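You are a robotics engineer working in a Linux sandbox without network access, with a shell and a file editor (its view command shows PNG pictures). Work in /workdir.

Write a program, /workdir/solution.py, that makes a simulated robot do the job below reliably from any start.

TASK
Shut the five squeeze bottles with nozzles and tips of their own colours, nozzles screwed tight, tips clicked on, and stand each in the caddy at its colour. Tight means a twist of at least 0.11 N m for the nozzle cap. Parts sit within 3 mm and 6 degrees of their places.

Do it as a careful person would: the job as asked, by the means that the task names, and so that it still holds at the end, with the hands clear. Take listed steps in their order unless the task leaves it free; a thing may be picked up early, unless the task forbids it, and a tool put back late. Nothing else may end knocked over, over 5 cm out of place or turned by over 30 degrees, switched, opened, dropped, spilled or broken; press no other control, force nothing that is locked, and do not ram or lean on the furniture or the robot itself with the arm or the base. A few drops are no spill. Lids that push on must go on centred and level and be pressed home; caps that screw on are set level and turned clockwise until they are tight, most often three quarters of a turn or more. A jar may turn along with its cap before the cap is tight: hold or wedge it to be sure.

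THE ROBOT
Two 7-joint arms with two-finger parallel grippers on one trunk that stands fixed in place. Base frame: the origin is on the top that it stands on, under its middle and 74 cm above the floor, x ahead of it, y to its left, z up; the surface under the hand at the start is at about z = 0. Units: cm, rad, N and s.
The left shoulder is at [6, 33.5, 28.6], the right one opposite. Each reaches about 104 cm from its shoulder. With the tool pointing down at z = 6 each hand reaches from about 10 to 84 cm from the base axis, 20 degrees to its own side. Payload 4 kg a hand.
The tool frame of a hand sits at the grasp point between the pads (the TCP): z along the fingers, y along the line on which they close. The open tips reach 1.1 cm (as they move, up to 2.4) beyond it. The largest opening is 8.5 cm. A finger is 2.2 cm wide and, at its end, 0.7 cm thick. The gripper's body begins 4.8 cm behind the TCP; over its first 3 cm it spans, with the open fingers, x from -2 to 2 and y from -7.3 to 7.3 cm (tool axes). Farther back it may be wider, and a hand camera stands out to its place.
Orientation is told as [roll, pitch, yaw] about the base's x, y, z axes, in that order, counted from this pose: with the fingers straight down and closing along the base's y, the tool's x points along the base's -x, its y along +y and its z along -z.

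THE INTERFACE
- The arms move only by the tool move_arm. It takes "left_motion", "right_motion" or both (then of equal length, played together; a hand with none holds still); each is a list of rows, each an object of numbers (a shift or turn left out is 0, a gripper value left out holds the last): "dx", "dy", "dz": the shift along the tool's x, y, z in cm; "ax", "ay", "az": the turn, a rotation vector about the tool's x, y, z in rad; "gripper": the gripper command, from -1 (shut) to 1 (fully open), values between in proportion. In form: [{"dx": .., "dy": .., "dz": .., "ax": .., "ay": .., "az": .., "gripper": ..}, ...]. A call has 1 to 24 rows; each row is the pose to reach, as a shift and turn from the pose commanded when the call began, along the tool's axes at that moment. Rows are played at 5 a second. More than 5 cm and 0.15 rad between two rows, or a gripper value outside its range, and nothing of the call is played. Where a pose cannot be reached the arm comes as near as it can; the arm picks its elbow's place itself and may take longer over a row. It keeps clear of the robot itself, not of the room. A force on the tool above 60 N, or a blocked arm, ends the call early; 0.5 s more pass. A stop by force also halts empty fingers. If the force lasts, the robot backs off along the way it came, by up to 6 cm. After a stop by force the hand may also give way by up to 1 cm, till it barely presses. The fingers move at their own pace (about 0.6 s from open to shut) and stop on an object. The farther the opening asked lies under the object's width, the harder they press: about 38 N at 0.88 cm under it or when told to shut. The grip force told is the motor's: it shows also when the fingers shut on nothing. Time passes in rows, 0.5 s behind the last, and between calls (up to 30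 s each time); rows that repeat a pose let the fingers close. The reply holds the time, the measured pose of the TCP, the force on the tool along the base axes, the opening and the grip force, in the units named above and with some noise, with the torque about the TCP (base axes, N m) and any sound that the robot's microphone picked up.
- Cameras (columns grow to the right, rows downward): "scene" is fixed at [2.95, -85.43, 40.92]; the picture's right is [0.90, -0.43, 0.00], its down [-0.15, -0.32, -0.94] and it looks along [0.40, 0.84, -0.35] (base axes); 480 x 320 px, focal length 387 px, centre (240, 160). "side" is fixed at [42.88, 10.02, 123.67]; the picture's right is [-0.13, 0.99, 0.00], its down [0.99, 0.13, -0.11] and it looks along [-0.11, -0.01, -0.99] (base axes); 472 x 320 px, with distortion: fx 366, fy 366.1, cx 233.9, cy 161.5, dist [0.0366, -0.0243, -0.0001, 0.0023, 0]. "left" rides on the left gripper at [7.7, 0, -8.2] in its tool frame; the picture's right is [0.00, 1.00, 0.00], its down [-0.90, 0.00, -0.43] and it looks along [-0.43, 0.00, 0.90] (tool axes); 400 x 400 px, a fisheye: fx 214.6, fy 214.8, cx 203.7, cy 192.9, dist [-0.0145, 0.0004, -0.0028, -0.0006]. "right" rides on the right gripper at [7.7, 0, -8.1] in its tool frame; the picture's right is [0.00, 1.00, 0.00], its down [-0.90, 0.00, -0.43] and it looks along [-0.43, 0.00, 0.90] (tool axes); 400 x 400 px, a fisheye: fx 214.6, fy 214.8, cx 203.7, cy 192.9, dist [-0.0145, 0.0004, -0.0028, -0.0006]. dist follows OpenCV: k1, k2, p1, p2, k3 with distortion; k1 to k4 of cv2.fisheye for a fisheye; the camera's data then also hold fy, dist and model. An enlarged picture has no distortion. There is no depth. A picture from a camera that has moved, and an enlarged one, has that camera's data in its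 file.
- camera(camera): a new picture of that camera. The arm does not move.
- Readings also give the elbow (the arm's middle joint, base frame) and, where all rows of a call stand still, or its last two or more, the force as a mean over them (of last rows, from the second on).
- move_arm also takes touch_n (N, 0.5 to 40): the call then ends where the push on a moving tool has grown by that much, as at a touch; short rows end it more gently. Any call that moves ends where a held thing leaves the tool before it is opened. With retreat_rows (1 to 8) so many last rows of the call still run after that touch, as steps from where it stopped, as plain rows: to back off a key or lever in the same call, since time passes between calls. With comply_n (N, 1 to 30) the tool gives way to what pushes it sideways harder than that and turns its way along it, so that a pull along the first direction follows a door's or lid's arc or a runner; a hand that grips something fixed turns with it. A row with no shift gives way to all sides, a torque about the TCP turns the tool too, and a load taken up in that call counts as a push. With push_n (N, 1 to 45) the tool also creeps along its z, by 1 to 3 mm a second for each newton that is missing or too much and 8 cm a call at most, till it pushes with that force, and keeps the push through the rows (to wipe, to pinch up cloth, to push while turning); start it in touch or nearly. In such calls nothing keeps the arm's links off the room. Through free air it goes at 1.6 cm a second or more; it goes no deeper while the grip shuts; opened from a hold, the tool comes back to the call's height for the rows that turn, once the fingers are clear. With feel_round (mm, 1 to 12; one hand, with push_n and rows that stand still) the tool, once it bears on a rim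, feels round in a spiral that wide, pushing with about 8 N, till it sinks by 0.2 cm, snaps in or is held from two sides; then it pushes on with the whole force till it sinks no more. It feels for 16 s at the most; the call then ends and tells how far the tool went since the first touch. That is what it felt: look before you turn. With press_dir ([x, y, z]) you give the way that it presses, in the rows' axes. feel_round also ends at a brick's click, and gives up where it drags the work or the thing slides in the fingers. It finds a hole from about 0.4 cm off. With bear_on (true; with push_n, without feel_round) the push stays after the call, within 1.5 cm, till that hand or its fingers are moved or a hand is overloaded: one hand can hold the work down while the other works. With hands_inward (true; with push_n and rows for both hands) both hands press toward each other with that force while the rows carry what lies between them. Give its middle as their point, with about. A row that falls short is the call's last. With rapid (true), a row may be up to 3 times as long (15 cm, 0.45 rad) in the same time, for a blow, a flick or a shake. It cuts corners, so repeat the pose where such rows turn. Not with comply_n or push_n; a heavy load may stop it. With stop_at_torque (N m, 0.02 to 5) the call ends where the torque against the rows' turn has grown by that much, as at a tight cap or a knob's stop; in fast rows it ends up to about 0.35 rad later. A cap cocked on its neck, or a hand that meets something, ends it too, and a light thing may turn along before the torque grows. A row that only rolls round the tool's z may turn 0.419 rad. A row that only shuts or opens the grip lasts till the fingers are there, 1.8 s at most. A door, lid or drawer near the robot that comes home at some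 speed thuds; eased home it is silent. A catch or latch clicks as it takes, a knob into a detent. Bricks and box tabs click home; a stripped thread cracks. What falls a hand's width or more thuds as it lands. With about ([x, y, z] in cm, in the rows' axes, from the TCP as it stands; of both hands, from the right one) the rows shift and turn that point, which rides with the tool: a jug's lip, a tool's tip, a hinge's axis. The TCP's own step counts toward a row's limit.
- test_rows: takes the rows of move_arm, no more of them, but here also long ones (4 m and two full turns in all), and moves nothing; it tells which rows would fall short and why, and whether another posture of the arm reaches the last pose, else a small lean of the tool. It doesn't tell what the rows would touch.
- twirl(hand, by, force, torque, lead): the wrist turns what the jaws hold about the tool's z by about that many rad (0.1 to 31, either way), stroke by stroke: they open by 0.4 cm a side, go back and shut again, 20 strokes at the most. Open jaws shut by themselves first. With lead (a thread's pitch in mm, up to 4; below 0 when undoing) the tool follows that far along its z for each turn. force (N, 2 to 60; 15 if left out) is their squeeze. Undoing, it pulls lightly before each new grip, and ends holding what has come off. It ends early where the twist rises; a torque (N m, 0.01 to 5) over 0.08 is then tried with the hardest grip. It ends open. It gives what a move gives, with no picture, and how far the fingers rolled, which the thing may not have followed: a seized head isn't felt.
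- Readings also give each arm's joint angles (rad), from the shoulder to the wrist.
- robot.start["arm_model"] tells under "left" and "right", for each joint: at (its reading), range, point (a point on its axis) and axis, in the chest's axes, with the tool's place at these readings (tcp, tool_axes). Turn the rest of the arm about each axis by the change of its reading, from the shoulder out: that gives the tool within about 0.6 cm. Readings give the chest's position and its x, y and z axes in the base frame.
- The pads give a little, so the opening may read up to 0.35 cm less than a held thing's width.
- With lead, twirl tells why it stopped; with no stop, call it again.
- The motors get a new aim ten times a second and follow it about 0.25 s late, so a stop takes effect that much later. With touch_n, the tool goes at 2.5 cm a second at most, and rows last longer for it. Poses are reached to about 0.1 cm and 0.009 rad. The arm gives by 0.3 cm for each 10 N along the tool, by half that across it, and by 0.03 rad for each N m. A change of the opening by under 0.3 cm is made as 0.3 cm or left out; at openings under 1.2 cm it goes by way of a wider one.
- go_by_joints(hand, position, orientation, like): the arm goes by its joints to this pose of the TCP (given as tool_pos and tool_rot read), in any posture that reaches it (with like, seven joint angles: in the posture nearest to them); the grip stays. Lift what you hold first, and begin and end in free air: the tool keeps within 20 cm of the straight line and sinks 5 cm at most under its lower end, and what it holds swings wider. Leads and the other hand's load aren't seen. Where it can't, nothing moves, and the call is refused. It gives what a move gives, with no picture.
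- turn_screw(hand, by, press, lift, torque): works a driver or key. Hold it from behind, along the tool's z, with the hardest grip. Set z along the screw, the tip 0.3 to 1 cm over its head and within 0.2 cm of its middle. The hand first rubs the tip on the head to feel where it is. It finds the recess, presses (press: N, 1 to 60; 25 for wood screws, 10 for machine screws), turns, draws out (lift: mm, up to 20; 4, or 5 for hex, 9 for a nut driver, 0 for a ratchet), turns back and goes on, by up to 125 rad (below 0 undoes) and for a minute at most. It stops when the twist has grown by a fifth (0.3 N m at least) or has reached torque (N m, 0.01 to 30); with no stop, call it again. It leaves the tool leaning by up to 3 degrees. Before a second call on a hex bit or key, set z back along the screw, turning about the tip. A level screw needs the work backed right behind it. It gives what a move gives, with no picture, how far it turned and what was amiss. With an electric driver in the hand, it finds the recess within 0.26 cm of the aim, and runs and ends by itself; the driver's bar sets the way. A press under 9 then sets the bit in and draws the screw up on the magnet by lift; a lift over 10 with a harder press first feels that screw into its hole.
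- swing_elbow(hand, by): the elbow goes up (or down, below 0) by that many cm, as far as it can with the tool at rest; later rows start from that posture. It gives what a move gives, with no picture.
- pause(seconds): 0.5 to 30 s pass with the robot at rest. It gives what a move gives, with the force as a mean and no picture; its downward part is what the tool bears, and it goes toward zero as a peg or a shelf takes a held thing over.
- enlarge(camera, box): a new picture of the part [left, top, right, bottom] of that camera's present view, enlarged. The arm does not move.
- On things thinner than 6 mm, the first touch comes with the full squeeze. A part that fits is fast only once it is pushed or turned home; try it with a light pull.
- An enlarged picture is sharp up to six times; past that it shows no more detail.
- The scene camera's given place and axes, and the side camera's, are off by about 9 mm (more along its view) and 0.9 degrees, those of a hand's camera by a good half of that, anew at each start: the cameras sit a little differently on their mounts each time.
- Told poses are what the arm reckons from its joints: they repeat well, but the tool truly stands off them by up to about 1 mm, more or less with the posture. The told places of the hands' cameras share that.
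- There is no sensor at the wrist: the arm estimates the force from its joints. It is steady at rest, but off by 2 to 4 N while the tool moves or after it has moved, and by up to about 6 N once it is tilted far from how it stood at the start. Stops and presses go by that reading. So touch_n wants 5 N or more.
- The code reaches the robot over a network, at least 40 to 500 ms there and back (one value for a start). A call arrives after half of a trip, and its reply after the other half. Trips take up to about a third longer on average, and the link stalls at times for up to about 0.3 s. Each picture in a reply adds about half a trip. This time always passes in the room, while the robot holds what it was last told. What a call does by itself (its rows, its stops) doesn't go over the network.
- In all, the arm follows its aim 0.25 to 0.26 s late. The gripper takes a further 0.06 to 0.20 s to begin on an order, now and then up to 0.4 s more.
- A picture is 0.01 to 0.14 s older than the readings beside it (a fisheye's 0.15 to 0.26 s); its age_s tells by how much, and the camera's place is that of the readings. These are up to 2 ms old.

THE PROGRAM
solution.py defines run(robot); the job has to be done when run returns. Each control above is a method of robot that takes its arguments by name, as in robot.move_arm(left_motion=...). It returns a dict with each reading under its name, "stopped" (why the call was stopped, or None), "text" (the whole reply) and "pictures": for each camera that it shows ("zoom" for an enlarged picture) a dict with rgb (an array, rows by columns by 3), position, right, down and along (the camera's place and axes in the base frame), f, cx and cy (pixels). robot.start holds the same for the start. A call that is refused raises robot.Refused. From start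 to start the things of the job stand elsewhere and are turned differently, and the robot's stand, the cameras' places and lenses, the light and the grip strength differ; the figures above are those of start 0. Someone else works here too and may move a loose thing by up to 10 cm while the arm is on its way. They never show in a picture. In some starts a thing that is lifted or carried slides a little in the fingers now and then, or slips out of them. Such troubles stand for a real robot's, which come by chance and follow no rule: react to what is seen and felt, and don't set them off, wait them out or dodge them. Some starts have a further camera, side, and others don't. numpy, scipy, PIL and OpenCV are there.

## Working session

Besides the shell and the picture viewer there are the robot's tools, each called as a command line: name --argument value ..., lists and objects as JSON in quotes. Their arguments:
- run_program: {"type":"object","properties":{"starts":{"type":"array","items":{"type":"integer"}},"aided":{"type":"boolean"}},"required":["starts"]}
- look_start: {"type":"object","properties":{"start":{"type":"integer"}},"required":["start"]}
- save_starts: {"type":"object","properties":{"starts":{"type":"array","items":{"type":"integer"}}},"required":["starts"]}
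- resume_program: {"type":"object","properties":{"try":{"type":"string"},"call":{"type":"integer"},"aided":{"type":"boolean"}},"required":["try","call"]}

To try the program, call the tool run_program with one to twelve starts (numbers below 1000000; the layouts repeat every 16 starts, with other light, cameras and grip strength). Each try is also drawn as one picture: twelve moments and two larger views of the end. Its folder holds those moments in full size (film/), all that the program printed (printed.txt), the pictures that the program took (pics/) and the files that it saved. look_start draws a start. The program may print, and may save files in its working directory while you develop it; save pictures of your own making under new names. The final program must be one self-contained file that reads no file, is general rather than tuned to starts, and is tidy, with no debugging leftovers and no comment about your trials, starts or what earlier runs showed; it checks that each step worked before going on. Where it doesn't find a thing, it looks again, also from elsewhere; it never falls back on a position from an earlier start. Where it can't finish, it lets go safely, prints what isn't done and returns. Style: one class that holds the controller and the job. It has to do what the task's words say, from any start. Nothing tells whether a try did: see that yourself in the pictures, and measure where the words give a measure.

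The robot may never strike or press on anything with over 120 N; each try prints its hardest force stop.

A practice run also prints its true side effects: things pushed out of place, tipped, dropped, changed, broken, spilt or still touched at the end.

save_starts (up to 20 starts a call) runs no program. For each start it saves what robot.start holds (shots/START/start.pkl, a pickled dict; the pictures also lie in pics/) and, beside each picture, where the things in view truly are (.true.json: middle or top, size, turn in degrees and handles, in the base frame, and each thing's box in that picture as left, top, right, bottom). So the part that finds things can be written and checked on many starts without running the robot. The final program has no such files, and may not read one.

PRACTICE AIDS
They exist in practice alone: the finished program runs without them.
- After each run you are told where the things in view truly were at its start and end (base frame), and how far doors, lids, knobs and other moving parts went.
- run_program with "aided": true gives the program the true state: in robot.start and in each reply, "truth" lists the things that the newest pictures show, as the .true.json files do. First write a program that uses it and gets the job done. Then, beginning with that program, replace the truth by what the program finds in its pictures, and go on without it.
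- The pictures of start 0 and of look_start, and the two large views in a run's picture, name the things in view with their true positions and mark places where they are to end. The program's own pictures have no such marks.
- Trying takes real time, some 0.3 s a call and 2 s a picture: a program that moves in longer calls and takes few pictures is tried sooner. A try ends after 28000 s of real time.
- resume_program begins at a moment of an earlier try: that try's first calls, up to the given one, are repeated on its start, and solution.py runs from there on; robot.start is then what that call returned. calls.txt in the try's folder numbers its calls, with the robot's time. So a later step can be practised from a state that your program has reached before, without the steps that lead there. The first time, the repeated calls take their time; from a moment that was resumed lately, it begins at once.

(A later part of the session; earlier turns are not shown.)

View /workdir/runs/038_start2011/film.png

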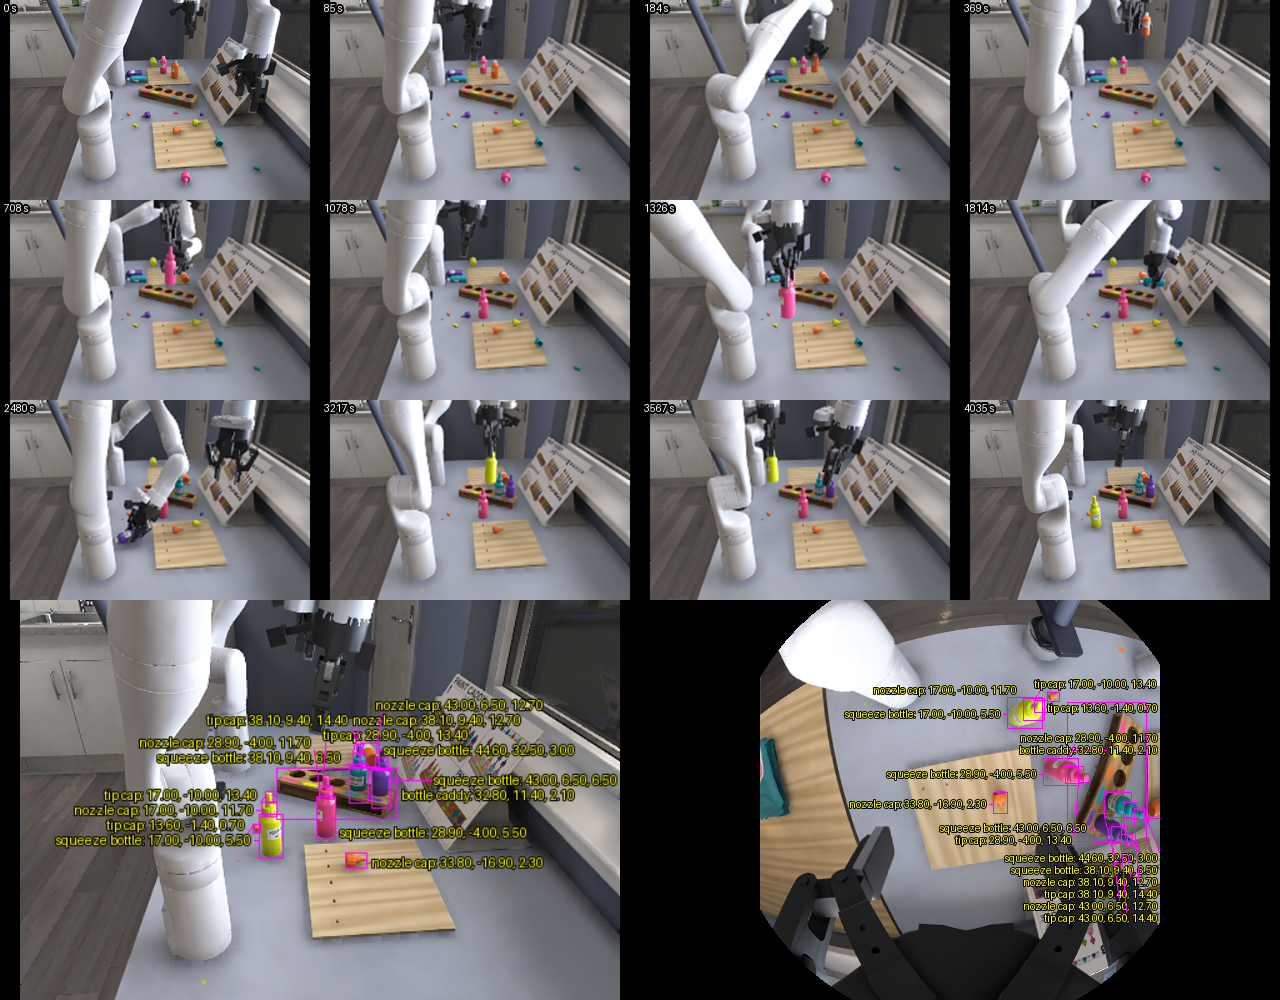

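```bash
cd /workdir; ls; wc -l src/*.py; md5sum solution.py; cat src/00_head.py
```

```text
__pycache__
d1.txt
d2.txt
dev.py
dry.py
e1.py
e2.py
e3.py
e4.py
g1.py
k1.py
last.sh
legs.pkl
lg.sh
m_corner.py
m_look.py
m_one.py
mk.sh
o1
o2
o53.txt
pairs.pkl
pics
probe2.py
probe_base.py
rooms.py
runs
shots
solution.py
src
src_029
src_033
src_037
src_038
start0
stuck.pkl
sub.py
sv.py
t1.py
t10.py
t11.py
t12.py
t13.py
t14.py
t15.py
t16.py
t17.py
t18.py
t19.py
t2.py
t20.py
t21.py
t22.py
t23.py
t24.py
t25.py
t26.py
t27.py
t28.py
t29.py
t3.py
t30.py
t31.py
t32.py
t33.py
t34.py
t35.py
t36.py
t37.py
t38.py
t39.py
t4.py
t40.py
t41.py
t42.py
t43.py
t44.py
t45.py
t46.py
t47.py
t48.py
t49.py
t5.py
t50.py
t51.pkl
t51.py
t52.py
t53.py
t6.py
t7.py
t8.py
t9.py
util.py
v
views
zs.py
   185 src/00_head.py
   175 src/10_geom.py
   361 src/20_arm.py
   422 src/30_see.py
   204 src/35_stock.py
   261 src/40_hand.py
   441 src/50_job.py
   116 src/90_debug.py
  2165 total
fed3b24dd4f1af85f2d1bf9bbf3fce19  solution.py
"""Shuts five squeeze bottles with their nozzles and tips and stands them in the caddy.

Lengths are in cm and poses are 4 x 4 matrices in the base frame.  A bottle, a nozzle
and a tip are solids of revolution, told by the middle of their lower end (``base``)
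and the direction to their upper end (``axis``).
"""
import contextlib
import functools
import itertools
import warnings
from types import SimpleNamespace as Record

import cv2
import numpy as np
from scipy.ndimage import map_coordinates
from scipy.optimize import least_squares
from scipy.spatial import cKDTree
from scipy.spatial.transform import Rotation

HANDS = ('left', 'right')
SIDE = {'left': 1, 'right': -1}
OTHER = {'left': 'right', 'right': 'left'}
UP = np.array([0., 0., 1.])
FINGERS_DOWN = np.diag([-1., 1., -1.])
CIRCLE = np.array([(np.cos(a), np.sin(a), 0.) for a in np.arange(72) * np.pi / 36])

# The arms
UPPER_ARM, FOREARM, WRIST_TO_TCP = 42.08, 31.44, 30.95
JOINT_SIGNS = {'left': np.array([-1, 1, 1, 1, 1, 1, 1]), 'right': np.array([1, 1, -1, 1, -1, 1, -1])}
SWINGS, BRANCHES = np.tile(np.linspace(-1.35, 1.35, 13), 2), np.repeat([1, -1], 13)
LINK_RADIUS, LINK_MARGIN, PAD_MARGIN, BODY_MARGIN = 4.8, 5.6, .15, .7
FULL_OPENING = 8.5
LENS = np.array([7.7, 0., -8.2])
LENS_SLANT = np.radians(25.5)

# Paint colours: lowest hue, highest hue and least saturation; then the same where the picture is burnt out
COLOURS = {'pink': ((-38, 2, .36), (-55, 0, .22)), 'yellow': ((47, 80, .45), (50, 80, .34)),
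           'orange': ((7, 26.5, .45), (7, 30, .40)), 'teal': ((160, 200, .36), (160, 200, .22)),
           'purple': ((248, 318, .29), (255, 300, .25))}

# Convex pieces of each kind of thing, as circles (height, radius) about its axis
SHAPES = {'bottle': [[(0, 1.9), (.15, 2.05), (8.3, 2.05), (9.25, 1.15)], [(9.2, 1.15), (9.47, 1.15)]],
          'nozzle': [[(0, 1.36), (.08, 1.4), (1.5, 1.4), (1.62, 1.27)], [(1.6, .68), (2.72, .53)],
                     [(2.7, .29), (3.8, .29), (4, .17)]],
          'tip': [[(0, .58), (.07, .65), (1.68, .65), (1.83, .58), (1.9, .44)]]}
NECK = [(9.4, .95), (11, .95)]
LENGTH = {'bottle': 11., 'nozzle': 4., 'tip': 1.9}
RADIUS = {'bottle': 2.05, 'nozzle': 1.4, 'tip': .65}
PICTURE_AREA = {'bottle': (9, 70), 'nozzle': (3.3, 13), 'tip': (.9, 4.6)}
TIP_SEAM = 1.22

# What can sit on a bottle, with its height over the bottle's foot
LOOSE_NOZZLE, TIGHT_NOZZLE = ('nozzle', 10.25), ('nozzle', 9.65)
LOOSE_TIP, CLICKED_TIP = ('tip', 12.55), ('tip', 12.45)

# The furniture
CADDY_SIZE = np.array([29.2, 8., 4.2])
CADDY_FLOOR, HOLE_RADIUS, HOLE_PITCH, LABEL_TO_HOLE, HOLE_TO_MIDDLE = 1., 2.17, 5.5, 3.72, 1.1
LEAFLET_SIZE = (42., 19.3, 27.)
SILL_DEPTH, SILL_HEIGHT = 6., 14.5
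BOARD_SIZE = np.array([24., 26.])
BOARD_HEIGHT, PEG_HEIGHT, PEG_PITCH = .9, 1.1, 5.05

# The left hand holds a bottle this high over its foot, and that foot at this place, for the right hand to work on
HOLD_HEIGHT = 4.8
WORK_FOOT = np.array([31., -10., 20.])

# Screwing a nozzle on: cm a turn, rad a stroke, and the torque in N m that ends a stroke
THREAD_PITCH, STROKE, TIGHTENING_TORQUE = .3, 4.7, .3

# What the left camera looks at in a survey (x, y), from which azimuth and how slanted; the right one mirrors it
SURVEY = [(54, 12, 180, 28), (59, 36, -175, 30), (40, 58, -150, 6), (14, 52, -85, -14),
          (22, 54, -115, 14), (18, 18, -50, 14), (28, 18, 170, 14)]

# The height map of the table top
CELL, MAP_CORNER, MAP_SHAPE = .2, np.array([-30., -105.]), (600, 1050)


def unit(v):
    return v / np.linalg.norm(v, axis=-1, keepdims=True)


def heading(azimuth):
    return np.array([np.cos(azimuth), np.sin(azimuth), 0.])


def azimuth_of(v):
    return np.arctan2(v[1], v[0])


def turn(rotvec):
    return Rotation.from_rotvec(rotvec).as_matrix()


def turns(axis, angles):
    """Rotation matrices about a coordinate axis, for an array of angles."""
    i, j = (axis + 1) % 3, (axis + 2) % 3
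    out = np.zeros(np.shape(angles) + (3, 3))
    out[..., axis, axis] = 1
    out[..., i, i] = out[..., j, j] = np.cos(angles)
    out[..., j, i] = np.sin(angles)
    out[..., i, j] = -np.sin(angles)
    return out


def pose_of(position, axes=np.eye(3)):
    pose = np.eye(4)
    pose[:3, :3], pose[:3, 3] = axes, position
    return pose


def camera_pose(picture):
    return pose_of(picture['position'], np.column_stack([picture['right'], picture['down'], picture['along']]))


def shifted(pose, by):
    return pose_of(pose[:3, 3] + by, pose[:3, :3])


def backed(pose, by):
    return shifted(pose, -by * pose[:3, 2])


def carried(poses, points):
    """Points given in the frame of one pose or of many, in the base frame."""
    return points @ np.swapaxes(poses[..., :3, :3], -1, -2) + poses[..., None, :3, 3]


def tool_axes(azimuth, tilt=0.):
    """Fingers down with the camera toward the azimuth; a tilt leans the hand to that side."""
    out = heading(azimuth)
    x, z = np.cos(tilt) * out - np.sin(tilt) * UP, -np.sin(tilt) * out - np.cos(tilt) * UP
    return np.column_stack([x, np.cross(z, x), z])


HOLD_POSE = backed(pose_of(WORK_FOOT + HOLD_HEIGHT * UP, tool_axes(np.radians(-115), -np.pi / 2)), .5)


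def viewpoint(target, azimuth, slant, distance):
    """The tool pose whose camera looks at the target from that azimuth, slanted from above."""
    axes = tool_axes(azimuth, slant - LENS_SLANT)
    lens = target + distance * (np.sin(slant) * heading(azimuth) + np.cos(slant) * UP)
    return pose_of(lens - axes @ LENS, axes)


def between(corners):
    """Joint angles in small steps along straight legs."""
    return np.concatenate([np.linspace(a, b, 3 + int(np.abs(b - a).max() / .15 + np.abs(b - a)[:6].max() / .1))
                           for a, b in zip(corners, corners[1:])])


def finger_reach(opening):
    """How far the fingers reach past the TCP."""
    return np.interp(opening, [1.3, 2.8, 4.2, 6, 8.5], [2.4, 2.35, 2.2, 1.88, 1.1])


@functools.lru_cache(256)
def hand_points(opening):
    """Points in the tool frame on the two pads, and on the rest of the hand."""
    def sheet(xs, corners, spacing):
        line = np.concatenate([np.linspace(a, b, 2 + int(np.linalg.norm(np.subtract(b, a)) / spacing))
                               for a, b in zip(corners, corners[1:])])
        return np.array([(x, side * y, z) for x in xs for y, z in line for side in (-1, 1)])

    def block(xs, y, z_low, z_high):
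        return sheet(xs, [(0, z_low), (y, z_low), (y, z_high), (0, z_high)], 1.5)

    half, end = opening / 2, finger_reach(opening)
    pads = np.r_[sheet(np.linspace(-1.1, 1.1, 5), [(half, end), (half + .65, end)], .4),
                 sheet((-1.1, 0, 1.1), [(half, end - 3.7), (half, end), (half + .65, end), (half + .65, end - .6),
                                        (half + 1.4, end - .7), (half + 1.4, end - 3.7)], .6)]
    rings = [(radius * np.cos(a), radius * np.sin(a), z) for a in np.arange(16) * np.pi / 8
             for radius, z in ((3.75, -9.5), (3.75, -11), (4.6, -13))]
    body = np.concatenate([
        sheet((-1.9, 0, 1.9), [(half + 1.4, end - 3.7), (half + 3.4, end - 5), (6.3 + .13 * opening, -7.2), (3.75, -10)], 1.3),
        sheet((-2, 0, 2), [(half, end - 4.5), (min(half, 1.5), -4.8), (0, -4.8)], 1.3), rings,
        block((6.7, 8.3, 10), 1.5, -12, -8.2), block((5, 6.6, 8.2), 4.6, -17, -13.6), block((-5.3, -3.8), 2.5, -12.6, -8.2)])
    return pads, body


def in_hand(points, opening):
    """Whether points in the tool frame lie within the fingers or the gripper's body."""
    x, y, z = np.abs(points[..., 0]), np.abs(points[..., 1]) - opening / 2, points[..., 2] - finger_reach(opening)
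    return (((x < 1.2) & (y > 0) & (y < 1.5) & (z < .1) & (z > -4))
            | ((x < 2) & (y < 3.4) & (z < -3.7) & (z > -16) & ((y > 0) | (points[..., 2] < -4.8))))
```

```bash
cd /workdir; cat src/10_geom.py
```

```text
def paint_mask(view, colour):
    masks = vars(view).setdefault('masks', {})
    if not masks:
        smooth = cv2.GaussianBlur(view.rgb.astype(np.float32) / 255, (0, 0), .7)
        hue, saturation, value = cv2.split(cv2.cvtColor(smooth, cv2.COLOR_RGB2HSV))
        for name, limits in COLOURS.items():
            plain, burnt = [((hue - low) % 360 < high - low) & (saturation > least) for low, high, least in limits]
            masks[name] = cv2.morphologyEx(np.uint8(np.where(value > .97, burnt, plain) & (value > .1)),
                                           cv2.MORPH_OPEN, np.ones((3, 3), np.uint8))
    return masks[colour]


def softened(errors):
    """Residuals for a least-squares fit in which outliers weigh little."""
    return np.sign(errors) * np.sqrt(np.log1p(errors ** 2))


def passing(point, origins, rays):
    """How near the rays pass the point."""
    return np.linalg.norm(np.cross(point - origins, rays), axis=-1)


def meet(origin_a, ray_a, origin_b, ray_b):
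    """Where two rays come nearest, and by how much they miss each other."""
    normal = np.cross(ray_a, ray_b)
    size = np.maximum(np.linalg.norm(normal, axis=-1, keepdims=True), 1e-6)
    gap = origin_b - origin_a
    far = np.sum(np.cross(gap, ray_b) * normal, -1, keepdims=True) / size ** 2
    miss = np.sum(gap * normal, -1, keepdims=True) / size
    return origin_a + far * ray_a + miss * normal / size / 2, miss[..., 0]


def ray_distance(origins, rays, base, axis, pieces):
    """By how much each ray passes the outline of a solid of revolution; below zero inside it."""
    cosine = rays @ axis
    sine = np.sqrt(np.maximum(1 - cosine ** 2, 1e-9))
    offset = origins - base
    offset = offset - np.sum(offset * rays, -1, keepdims=True) * rays
    along = offset @ axis / sine
    across = np.sqrt(np.maximum(np.sum(offset ** 2, -1) - along ** 2, 0))
    angle = np.radians(np.r_[-90, -87:-80:4, -76:-10:7, -8, -4, 0, 4, 8, 13:80:7, 83, 87, 90])
    rise, run = np.sin(angle), np.cos(angle)
    place = across[:, None] * run + along[:, None] * rise
    stretch = np.sqrt(run ** 2 + cosine[:, None] ** 2 * rise ** 2)
    climb = sine[:, None] * rise
    return np.min([(place - np.max([h * climb + r * stretch for h, r in piece], 0)).max(1) for piece in pieces], 0)


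def frame_about(axis):
    """Axes whose z is the given direction and whose y is level."""
    y = unit(np.cross(UP, axis)) if abs(axis[2]) < .9999 else np.array([0., 1., 0.])
    x = unit(np.cross(y, axis))
    return np.column_stack([x, np.cross(axis, x), axis])


def thing_of(kind, colour, base, axis, mounted=()):
    """A bottle, nozzle or tip; mounted lists the (kind, height) of what sits on a bottle."""
    return Record(kind=kind, colour=colour, base=np.array(base, float), axis=np.array(axis, float), mounted=list(mounted))


def moved(thing, pose):
    return thing_of(thing.kind, thing.colour, carried(pose, thing.base[None])[0], pose[:3, :3] @ thing.axis, thing.mounted)


def middle(thing):
    return thing.base + thing.axis * {'bottle': 4.6, 'nozzle': 1.25, 'tip': .95}[thing.kind]


def pointed(thing, axis):
    """The thing turned about its middle."""
    return thing_of(thing.kind, thing.colour, middle(thing) - axis * np.linalg.norm(middle(thing) - thing.base), axis, thing.mounted)


def levelled(thing):
    """The thing standing straight or lying flat, if it nearly does."""
    if abs(thing.axis[2]) > .97:
        return pointed(thing, UP * np.sign(thing.axis[2]))
    if abs(thing.axis[2]) < {'bottle': .1, 'nozzle': .15, 'tip': .3}[thing.kind]:
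        return pointed(thing, heading(azimuth_of(thing.axis)))
    return thing


def look_alikes(thing):
    """The ways of lying that are easily taken for each other: end for end, or a nozzle tipped onto its spout."""
    if stands(thing) or thing.kind == 'tip':
        return [thing]
    flat = heading(azimuth_of(thing.axis))
    if thing.kind == 'nozzle':
        return [pointed(thing, axis) for axis in (flat, unit(flat - .49 * UP), -flat)]
    return [thing, pointed(thing, -thing.axis)]


def between_pads(held):
    """A thing in the tool frame as the shut pads settle it: in their middle, and flat against them."""
    flat = pointed(held, unit(held.axis * ([1, 0, 1] if abs(held.axis[1]) < .8 else [0, 1, 0])))
    return moved(flat, pose_of([0, -middle(held)[1], 0]))


def taken_apart(bottle):
    """The bottle without its topmost part, and that part."""
    *rest, (kind, height) = bottle.mounted
    return [thing_of('bottle', bottle.colour, bottle.base, bottle.axis, rest),
            thing_of(kind, bottle.colour, bottle.base + height * bottle.axis, bottle.axis)]


def stands(thing):
    return abs(thing.axis[2]) > .8


def key_of(thing):
    return thing.kind, thing.colour


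def painted_pieces(thing):
    return [[(h + height, r) for h, r in piece] for kind, height in [(thing.kind, 0)] + thing.mounted for piece in SHAPES[kind]]


def surface(thing, spacing):
    """Points that cover the thing's skin."""
    rings = []
    for piece in painted_pieces(thing) + [NECK] * (thing.kind == 'bottle'):
        corners = np.array([(piece[0][0], 0), *piece, (piece[-1][0], 0)])
        for a, b in zip(corners, corners[1:]):
            for height, radius in np.linspace(a, b, 1 + int(np.linalg.norm(b - a) / spacing), endpoint=False):
                angles = np.linspace(0, 2 * np.pi, 4 + int(6.3 * radius / spacing), endpoint=False)
                rings.append(np.c_[radius * np.cos(angles), radius * np.sin(angles), np.full(len(angles), height)])
    return carried(pose_of(thing.base, frame_about(thing.axis)), np.concatenate(rings))


def lowest(thing):
    """The height of the thing's lowest point."""
    return thing.base[2] + min(h * thing.axis[2] - r * np.hypot(*thing.axis[:2]) for piece in painted_pieces(thing) for h, r in piece)


def off_axis(point, thing):
    """Where a point lies along the thing's axis, and its offset from that axis."""
    along = (point - thing.base) @ thing.axis
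    return along, point - thing.base - along * thing.axis


def anyhow(hand, held):
    """Accepts any grasp."""
    return True


def angle_between(a, b):
    return np.arccos(np.clip(a @ b, -1, 1))


def turn_between(a, b):
    """The least turn that takes one direction into another."""
    return turn(unit(np.cross(a, b) + 1e-12) * angle_between(a, b))


def cells(points):
    index = np.clip(np.rint((points[..., :2] - MAP_CORNER) / CELL).astype(int), 0, np.array(MAP_SHAPE) - 1)
    return index[..., 0], index[..., 1]


def map_points():
    return MAP_CORNER + CELL * np.stack(np.indices(MAP_SHAPE), -1)


def swollen(heights, margin):
    """A height map grown by a margin, to all sides and upward."""
    sizes = {tuple(1 + 2 * np.ceil(margin / CELL * heading(a)[:2] - .3).astype(int)) for a in (.26, .79, 1.31)}
    return margin + np.max([cv2.dilate(heights, np.ones(size, np.uint8)) for size in sizes], 0)


def pillar(centre, radius, height):
    return np.float32(np.where(np.linalg.norm(map_points() - centre[:2], axis=-1) < radius, height, -10))
```

```bash
cd /workdir; cat src/20_arm.py
```

```text
class Setback(Exception):
    """A step did not work; place tells where the table needs another look, if anywhere."""

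    def __init__(self, message, place=None):
        super().__init__(message)
        self.place = place


class NoWay(Setback):
    """An arm finds no way to a pose."""


class OutOfReach(Setback):
    """A thing cannot be found or grasped as things stand."""


class BottleJob:
    """The controller of the two arms and the job that they do."""

    def __init__(self, robot):
        self.robot = robot
        self.reading = robot.start
        chest = np.array(robot.start['chest position'])
        arms = robot.start['arm_model']
        self.shoulder = {h: chest + [*arms[h]['point'][0][:2], arms[h]['point'][1][2]] for h in HANDS}
        self.stand = np.max([pillar(chest, 6.6, 60)] + [pillar(self.shoulder[h], 4.6, 34) for h in HANDS], 0)
        self.joint_range = {h: np.array(arms[h]['range']) for h in HANDS}
        self.fisheye = {h: robot.start['pictures'][h] for h in HANDS}
        self.lens_mount = {h: np.linalg.inv(self.tool(h)) @ camera_pose(self.fisheye[h]) for h in HANDS}
        self.lens_error = {h: np.eye(4) for h in HANDS}
        self.held = dict.fromkeys(HANDS)        # each hand's load, in its tool frame
        self.grip_width = {}
        self.at_work = False                    # whether the left hand holds its bottle ready for the right one
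        self.things = {}                        # what lies on the table, by kind and colour
        self.lost = set()
        self.misses = []                        # places where a closer look found nothing
        self.caddy = self.furniture = self.heights = self.swollen = None
        self.failures = {h: [] for h in HANDS}  # poses at which a hand has fallen short or missed its grasp
        self.blocked = []                       # places where putting a thing down has failed
        self.surveys = 0
        self.random = np.random.default_rng(0)
        self.snapped = self.giving_up = False

    # ------------------------------------------------------------------ readings and plain moves

    def call(self, control, **arguments):
        try:
            reply = getattr(self.robot, control)(**arguments)
        except self.robot.Refused as refusal:
            raise NoWay(f'{control} was refused: {refusal}') from None
        if 'left_tool_pos' in reply:
            self.reading = reply
        self.snapped |= any(sound in str(reply.get('heard')) for sound in ('snap', 'click'))
        for hand in HANDS:
            if self.held[hand] and self.opening(hand) < self.grip_width[hand] - .7:
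                thing = self.let_go(hand)
                self.lost.add(key_of(thing))
                raise Setback(f'the {thing.colour} {thing.kind} slipped out of the {hand} hand')
        return reply

    def tool(self, hand):
        axes = Rotation.from_euler('xyz', self.reading[f'{hand}_tool_rot']).as_matrix() @ FINGERS_DOWN
        return pose_of(self.reading[f'{hand}_tool_pos'], axes)

    def joints(self, hand):
        return np.array(self.reading[f'{hand}_joint angles'])

    def opening(self, hand):
        return self.reading[f'{hand}_gripper_width']

    def error_to(self, hand, pose):
        """The shift and the turn from the tool to a pose, in the tool's axes."""
        delta = np.linalg.inv(self.tool(hand)) @ pose
        return delta[:3, 3], Rotation.from_matrix(delta[:3, :3]).as_rotvec()

    def move(self, hand, pose, step=3., **options):
        """Moves in a straight line and tells why the move was stopped, if it was."""
        shift, twist = self.error_to(hand, pose)
        count = int(min(24, 1 + max(np.linalg.norm(shift) / step, np.linalg.norm(twist) / 0.12)))
        rows = [dict(zip(('dx', 'dy', 'dz', 'ax', 'ay', 'az'), (np.r_[shift, twist] * k / count).tolist()))
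                for k in range(1, count + 1)]
        return self.call('move_arm', **{f'{hand}_motion': rows}, **options)['stopped']

    def go(self, hand, pose, tolerance=None):
        """Moves through free air; with a tolerance, corrects until the reading is that near."""
        for _ in range(4):
            stopped = self.move(hand, pose)
            if stopped:
                raise Setback(f'the {hand} hand was stopped: {stopped}', self.tool(hand)[:3, 3])
            shift, twist = map(np.linalg.norm, self.error_to(hand, pose))
            if shift < (tolerance or 0.5) and twist < 0.03:
                return
        if shift > 0.5 or twist > 0.05:
            self.failures[hand].append(pose)
            raise NoWay(f'the {hand} hand falls short')

    def feel(self, hand, pose, step=.3):
        """Moves gently until the pose or a touch, and tells how far from the pose it ends."""
        self.move(hand, pose, step, touch_n=8)
        return np.linalg.norm(self.error_to(hand, pose)[0])

    def grip(self, hand, width):
        command = float(np.clip(2 * width / FULL_OPENING - 1, -1, 1))
        self.call('move_arm', **{f'{hand}_motion': [{'gripper': command}] * 2})
        return self.opening(hand)

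    def free_hands(self):
        return [hand for hand in HANDS if not self.held[hand]]

    def load(self, hand):
        """What the hand holds, in the base frame."""
        return moved(self.held[hand], self.tool(hand))

    def take_hold(self, hand, thing):
        self.held[hand] = moved(thing, np.linalg.inv(self.tool(hand)))
        self.grip_width[hand] = self.opening(hand)

    def let_go(self, hand):
        """Counts the hand's load among the things on the table again."""
        thing = self.things[key_of(self.held[hand])] = self.load(hand)
        self.held[hand] = None
        self.at_work &= hand != 'left'
        return thing

    # ------------------------------------------------------------------ kinematics and ways

    def inverse(self, hand, poses):
        """Joint angles (poses, postures, 7) for all elbow swings and both shoulder branches."""
        axes = poses[:, None, :3, :3]
        line = poses[:, None, :3, 3] - WRIST_TO_TCP * axes[..., 2] - self.shoulder[hand]
        length = np.linalg.norm(line, axis=-1, keepdims=True)
        along = line / length
        cosine = np.clip((UPPER_ARM ** 2 + length ** 2 - FOREARM ** 2) / (2 * UPPER_ARM * length), -1, 1)
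        lean = UP + [0, .3 * SIDE[hand], 0]
        high = unit(lean - (along @ lean)[..., None] * along)
        out = np.cos(SWINGS)[:, None] * high + np.sin(SWINGS)[:, None] * np.cross(along, high)
        sine = np.sqrt(1 - cosine ** 2)
        upper, across = cosine * along + sine * out, sine * along - cosine * out
        bend = np.arccos(np.clip(np.sum(unit(line - UPPER_ARM * upper) * upper, -1), -1, 1))
        frame = np.stack([across, np.cross(upper, across), upper], -1)
        wrist = np.swapaxes(frame @ turns(1, bend), -1, -2) @ axes @ np.diag([-1., -1., 1.])

        def zyz(m, sign):
            return [np.arctan2(sign * m[..., 1, 2], sign * m[..., 0, 2]),
                    sign * np.arccos(np.clip(m[..., 2, 2], -1, 1)),
                    np.arctan2(sign * m[..., 2, 1], -sign * m[..., 2, 0])]

        return np.stack(zyz(frame, BRANCHES) + [bend] + zyz(wrist, 1), -1) * JOINT_SIGNS[hand]

    def forward(self, hand, joints):
        """The tool's pose, and points along the middle of the arm's links, for joint angles (..., 7)."""
        a = np.moveaxis(joints * JOINT_SIGNS[hand], -1, 0)
        upper = turns(2, a[0]) @ turns(1, a[1]) @ turns(2, a[2])
        fore = upper @ turns(1, a[3])
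        axes = fore @ turns(2, a[4]) @ turns(1, a[5]) @ turns(2, a[6]) @ np.diag([-1., -1., 1.])
        elbow = self.shoulder[hand] + UPPER_ARM * upper[..., 2]
        wrist = elbow + FOREARM * fore[..., 2]
        pose = np.zeros(joints.shape[:-1] + (4, 4))
        pose[..., :3, :3], pose[..., :3, 3], pose[..., 3, 3] = axes, wrist + WRIST_TO_TCP * axes[..., 2], 1
        links = [start[..., None, :] + np.array(steps)[:, None] * frame[..., None, :, 2] for start, frame, steps in (
            (elbow, upper, range(-20, 0, 5)), (elbow, fore, range(0, 31, 5)), (wrist, axes, range(0, 17, 4)))]
        return pose, np.concatenate(links, -2)

    def headroom(self, points, margin, stand_margin=None):
        """How far sets of points (..., n, 3) stay above everything, past a margin to all sides; the robot's stand has its own."""
        margins = margin, margin + .4 if stand_margin is None else stand_margin
        if margins not in self.swollen:
            self.swollen[margins] = np.maximum(swollen(self.heights, margins[0]), swollen(self.stand, margins[1]))
        return (points[..., 2] - self.swollen[margins][cells(points)]).min(-1)

    def hand_room(self, poses, opening):
        """The headroom of the hand at these poses."""
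        pads, body = hand_points(opening)
        return np.minimum(self.headroom(carried(poses, pads), PAD_MARGIN), self.headroom(carried(poses, body), BODY_MARGIN))

    def postures(self, hand, poses):
        """Joint angles at the first pose from which straight moves reach the others; best first, with costs."""
        joints = self.inverse(hand, np.array(poses))
        low, high = self.joint_range[hand].T
        margin = np.minimum(joints - low, high - joints).min((0, 2))
        smooth = np.abs(np.diff(joints, axis=0)).max((0, 2), initial=0) < 1.5
        free = (self.headroom(self.forward(hand, joints)[1], LINK_MARGIN) > 0).all(0)
        straightest = joints[..., [3, 5]].min((0, 2))
        wrist = backed(poses[0], WRIST_TO_TCP)[:3, 3]
        round_mast = max(0, min(18 - wrist[0], 18 - SIDE[hand] * wrist[1]))
        failed = sum((np.abs(np.array(poses) - pose) < [.35, .35, .35, 2.5]).all((1, 2)).any() for pose in self.failures[hand])
        cost = (.8 * SWINGS ** 2 + .25 * np.abs(joints[0] - self.joints(hand)).max(-1) + .2 * round_mast + 2 * failed
                + 4 * np.maximum(0, .35 - margin) + 3 * np.maximum(0, .6 - straightest))
        usable = (margin > .08) & smooth & free & (straightest > .25) & (round_mast < 13)
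        order = [k for k in np.argsort(cost) if usable[k]]
        return joints[0, order], cost[order]

    def outside(self, hand, joints):
        """Points on the hand and on what it holds, and along the links, at these joint angles."""
        pose, links = self.forward(hand, joints)
        points = list(hand_points(self.opening(hand))) + ([surface(self.held[hand], 1.)] if self.held[hand] else [])
        return carried(pose, np.concatenate(points)), links

    def arm_gap(self, hand, path, other=None):
        """The least distance, up to 9, between this arm along a path of joint angles and the other arm."""
        radii = (0, LINK_RADIUS)
        others = zip(self.outside(OTHER[hand], self.joints(OTHER[hand]) if other is None else other), radii)
        return min(9, *(cKDTree(theirs).query(mine.reshape(-1, 3), distance_upper_bound=9 + a + b)[0].min() - a - b
                        for (theirs, a), (mine, b) in itertools.product(others, zip(self.outside(hand, path), radii))))

    def raised(self, hand, joints, gap):
        """Joint angles step by step straight up from these, as far as the arm goes and keeps the gap to the other one."""
        low, high = self.joint_range[hand].T
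        pose, found = self.forward(hand, joints)[0], [joints]
        for options in self.inverse(hand, np.array([shifted(pose, UP * rise) for rise in range(5, 31, 5)])):
            nearest = options[np.argmin(np.abs(options - found[-1]).sum(1))]
            if (np.abs(nearest - found[-1]).max() > .8 or np.minimum(nearest - low, high - nearest).min() < .03
                    or self.arm_gap(hand, nearest) < gap):
                break
            found.append(nearest)
        return found

    def way(self, hand, goal, gap):
        """Corners in joint space that lead to the goal, clear of the room and by the gap of the other arm.

        The first corner lies straight over the tool, and the last one over the goal.  Gives None if no way is found.
        """
        held, (low, high) = self.held[hand], self.joint_range[hand].T
        loose = held and held.mounted and held.mounted[-1] in (LOOSE_NOZZLE, LOOSE_TIP) and stands(self.load(hand))

        def clear(a, b, margin):
            path = between([a, b])
            points, links = self.outside(hand, path)
            return (self.headroom(points, margin, .1).min() > 0 and self.headroom(links, LINK_RADIUS + margin, 2 + margin).min() > 0
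                    and not (loose and (self.forward(hand, path)[0][:, 2, :3] @ held.axis).min() < .8)
                    and (gap == -np.inf or self.arm_gap(hand, path) > gap))

        for margin in (3., 1.2):
            ahead, behind = ([[joints] for joints in self.raised(hand, end, gap) if clear(joints, joints, margin)]
                             for end in (self.joints(hand), goal))
            for i, k in sorted(np.ndindex(len(ahead), len(behind)), key=lambda pair: sum(pair) + .1 * max(pair)):
                if clear(ahead[i][0], behind[k][0], margin):
                    return ahead[i] + behind[k]
            for scatter in np.linspace(.2, 1, 300 if ahead and behind else 0):
                first, last = (tree[self.random.integers(len(tree))] for tree in (ahead, behind))
                via = first[-1] + self.random.random() * (last[0] - first[-1]) + self.random.normal(0, scatter, 7)
                via = np.clip(via, np.maximum(low + .1, [-4, -4, -4, .4, -4, .3, -4]), high - .1)
                reached, leads_on = clear(first[-1], via, margin), clear(via, last[0], margin)
                if reached and leads_on:
                    return first + [via] + last
                if reached:
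                    ahead.append(first + [via])
                if leads_on:
                    behind.append([via] + last)
        return None

    def go_by_joints(self, hand, joints, splits=4):
        """Goes along a straight leg in joint space; in halves where it is long or refused."""
        start, pose = self.joints(hand), self.forward(hand, joints)[0]
        with warnings.catch_warnings():
            warnings.simplefilter('ignore')
            angles = Rotation.from_matrix(pose[:3, :3] @ FINGERS_DOWN).as_euler('xyz')
        if np.abs(joints - start)[:6].max() < 1.3 or splits < 3:
            try:
                stopped = self.call('go_by_joints', hand=hand, position=pose[:3, 3].tolist(),
                                    orientation=angles.tolist(), like=joints.tolist())['stopped']
            except NoWay:
                if not splits:
                    raise
            else:
                if stopped:
                    raise Setback(f'the {hand} arm was stopped: {stopped}', self.tool(hand)[:3, 3])
                return
        for corner in ((start + joints) / 2, joints):
            self.go_by_joints(hand, corner, splits - 1)

    def follow_way(self, hand, goal):
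        """Takes the arm to just over the goal, past the other arm; tells whether that worked."""
        start_gap, goal_gap = (self.arm_gap(hand, joints) for joints in (self.joints(hand), goal))
        way = goal_gap > 1 and self.way(hand, goal, min(3, start_gap - .3, goal_gap - .3))
        if not way:
            return False
        try:
            if np.abs(way[0] - self.joints(hand)).max() > .01:
                self.go(hand, self.forward(hand, way[0])[0])
            for corner in way[1:]:
                self.go_by_joints(hand, corner)
        except NoWay:
            return False
        return True

    def travel(self, hand, poses, together=False):
        """Takes the arm to the first pose, in a posture that also reaches the others.

        The other arm makes way where it has to, unless both are to work together.
        """
        options = self.inverse(hand, np.array(poses))
        for goal in self.postures(hand, poses)[0][:4]:
            shift, twist = self.error_to(hand, poses[0])
            near = np.hypot(*shift[:2]) < 2.5 and np.linalg.norm(twist) < .3 and np.abs(goal - self.joints(hand)).max() < .8
            if not together:
                work = options[:, np.argmin(np.abs(options[0] - goal).sum(1))]
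                way = [] if near else self.way(hand, goal, -np.inf)
                if way is None:
                    continue
                path = np.r_[between([self.joints(hand), *way, goal]), work]
                if self.arm_gap(hand, path) < 5 and not self.make_way(OTHER[hand], path) and self.arm_gap(hand, work) < 3:
                    continue
            if near or self.follow_way(hand, goal):
                return self.go(hand, poses[0])
        self.failures[hand].append(poses[0])
        raise NoWay(f'the {hand} arm finds no way')

    def make_way(self, hand, path=None):
        """Parks the arm on its own side, clear of a path that the other arm is to take; tells whether that worked.

        The hand turns only about the vertical.
        """
        tool, options = self.tool(hand), []
        for x, y, z, spin in itertools.product((22, 34, 44), (32, 48, 64), (32, 44), np.arange(8) * np.pi / 4):
            place = pose_of([x, y * SIDE[hand], z], turn(spin * UP) @ tool[:3, :3])
            joints, costs = self.postures(hand, [place])
            if len(joints) and self.hand_room(place, FULL_OPENING) > 8:
                options.append((costs[0] + np.linalg.norm(place[:3, 3] - tool[:3, 3]) / 40, joints[0], place))
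        options.sort(key=lambda option: option[0])
        clear = (option for gap in (7, 4) for option in options if path is None or self.arm_gap(OTHER[hand], path, option[1]) > gap)
        for _, joints, place in itertools.islice(clear, 4):
            if self.follow_way(hand, joints):
                self.go(hand, place)
                return True
        return False

    # ------------------------------------------------------------------ pictures

    def enlarge(self, hand, box):
        shot = self.call('enlarge', camera=hand, box=[int(round(v)) for v in box])['pictures']['zoom']
        return Record(hand=hand, rgb=shot['rgb'], f=shot['f'], centre=np.array([shot['cx'], shot['cy']]),
                      told=camera_pose(shot), hands=[(self.tool(h), self.opening(h)) for h in HANDS])

    def wide_view(self, hand):
        """Four enlarged quarters of the middle of the camera's view, joined into one picture."""
        self.call('pause', seconds=.5)
        cx, cy = self.fisheye[hand]['cx'], self.fisheye[hand]['cy']
        size, f = 840, 500.
        joined = np.zeros((size, size, 3), np.uint8)
        for sx, sy in itertools.product((-1, 1), (-1, 1)):
            tile = self.enlarge(hand, [*np.minimum([cx - sx, cy - sy], [cx + sx * 134, cy + sy * 134]),
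                                       *np.maximum([cx - sx, cy - sy], [cx + sx * 134, cy + sy * 134])])
            scale = f / tile.f
            warp = np.c_[scale * np.eye(2), size / 2 - scale * tile.centre]
            part = np.s_[(sy > 0) * size // 2:(1 + (sy > 0)) * size // 2, (sx > 0) * size // 2:(1 + (sx > 0)) * size // 2]
            joined[part] = cv2.warpAffine(tile.rgb, warp, (size, size))[part]
        return Record(hand=hand, rgb=joined, f=f, centre=np.full(2, size / 2), told=tile.told)

    def close_view(self, hand, point, radius):
        """An enlarged picture of the ball of that radius round the point."""
        self.call('pause', seconds=.5)
        x, y, z = self.tool(hand)[:3, :3].T @ (point - self.tool(hand)[:3, 3]) - LENS
        seen = np.array([y, -x * np.cos(LENS_SLANT) - z * np.sin(LENS_SLANT), z * np.cos(LENS_SLANT) - x * np.sin(LENS_SLANT)])
        camera = self.fisheye[hand]
        off = np.hypot(*seen[:2]) + 1e-9
        middle = [camera['cx'], camera['cy']] + camera['f'] * np.arctan2(off, seen[2]) * seen[:2] / off
        half = np.clip(camera['f'] * radius / np.linalg.norm(seen), 30, 120)
        middle = np.clip(middle, half, np.array(camera['rgb'].shape[1::-1]) - half)
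        return self.enlarge(hand, [*(middle - half), *(middle + half)])
```

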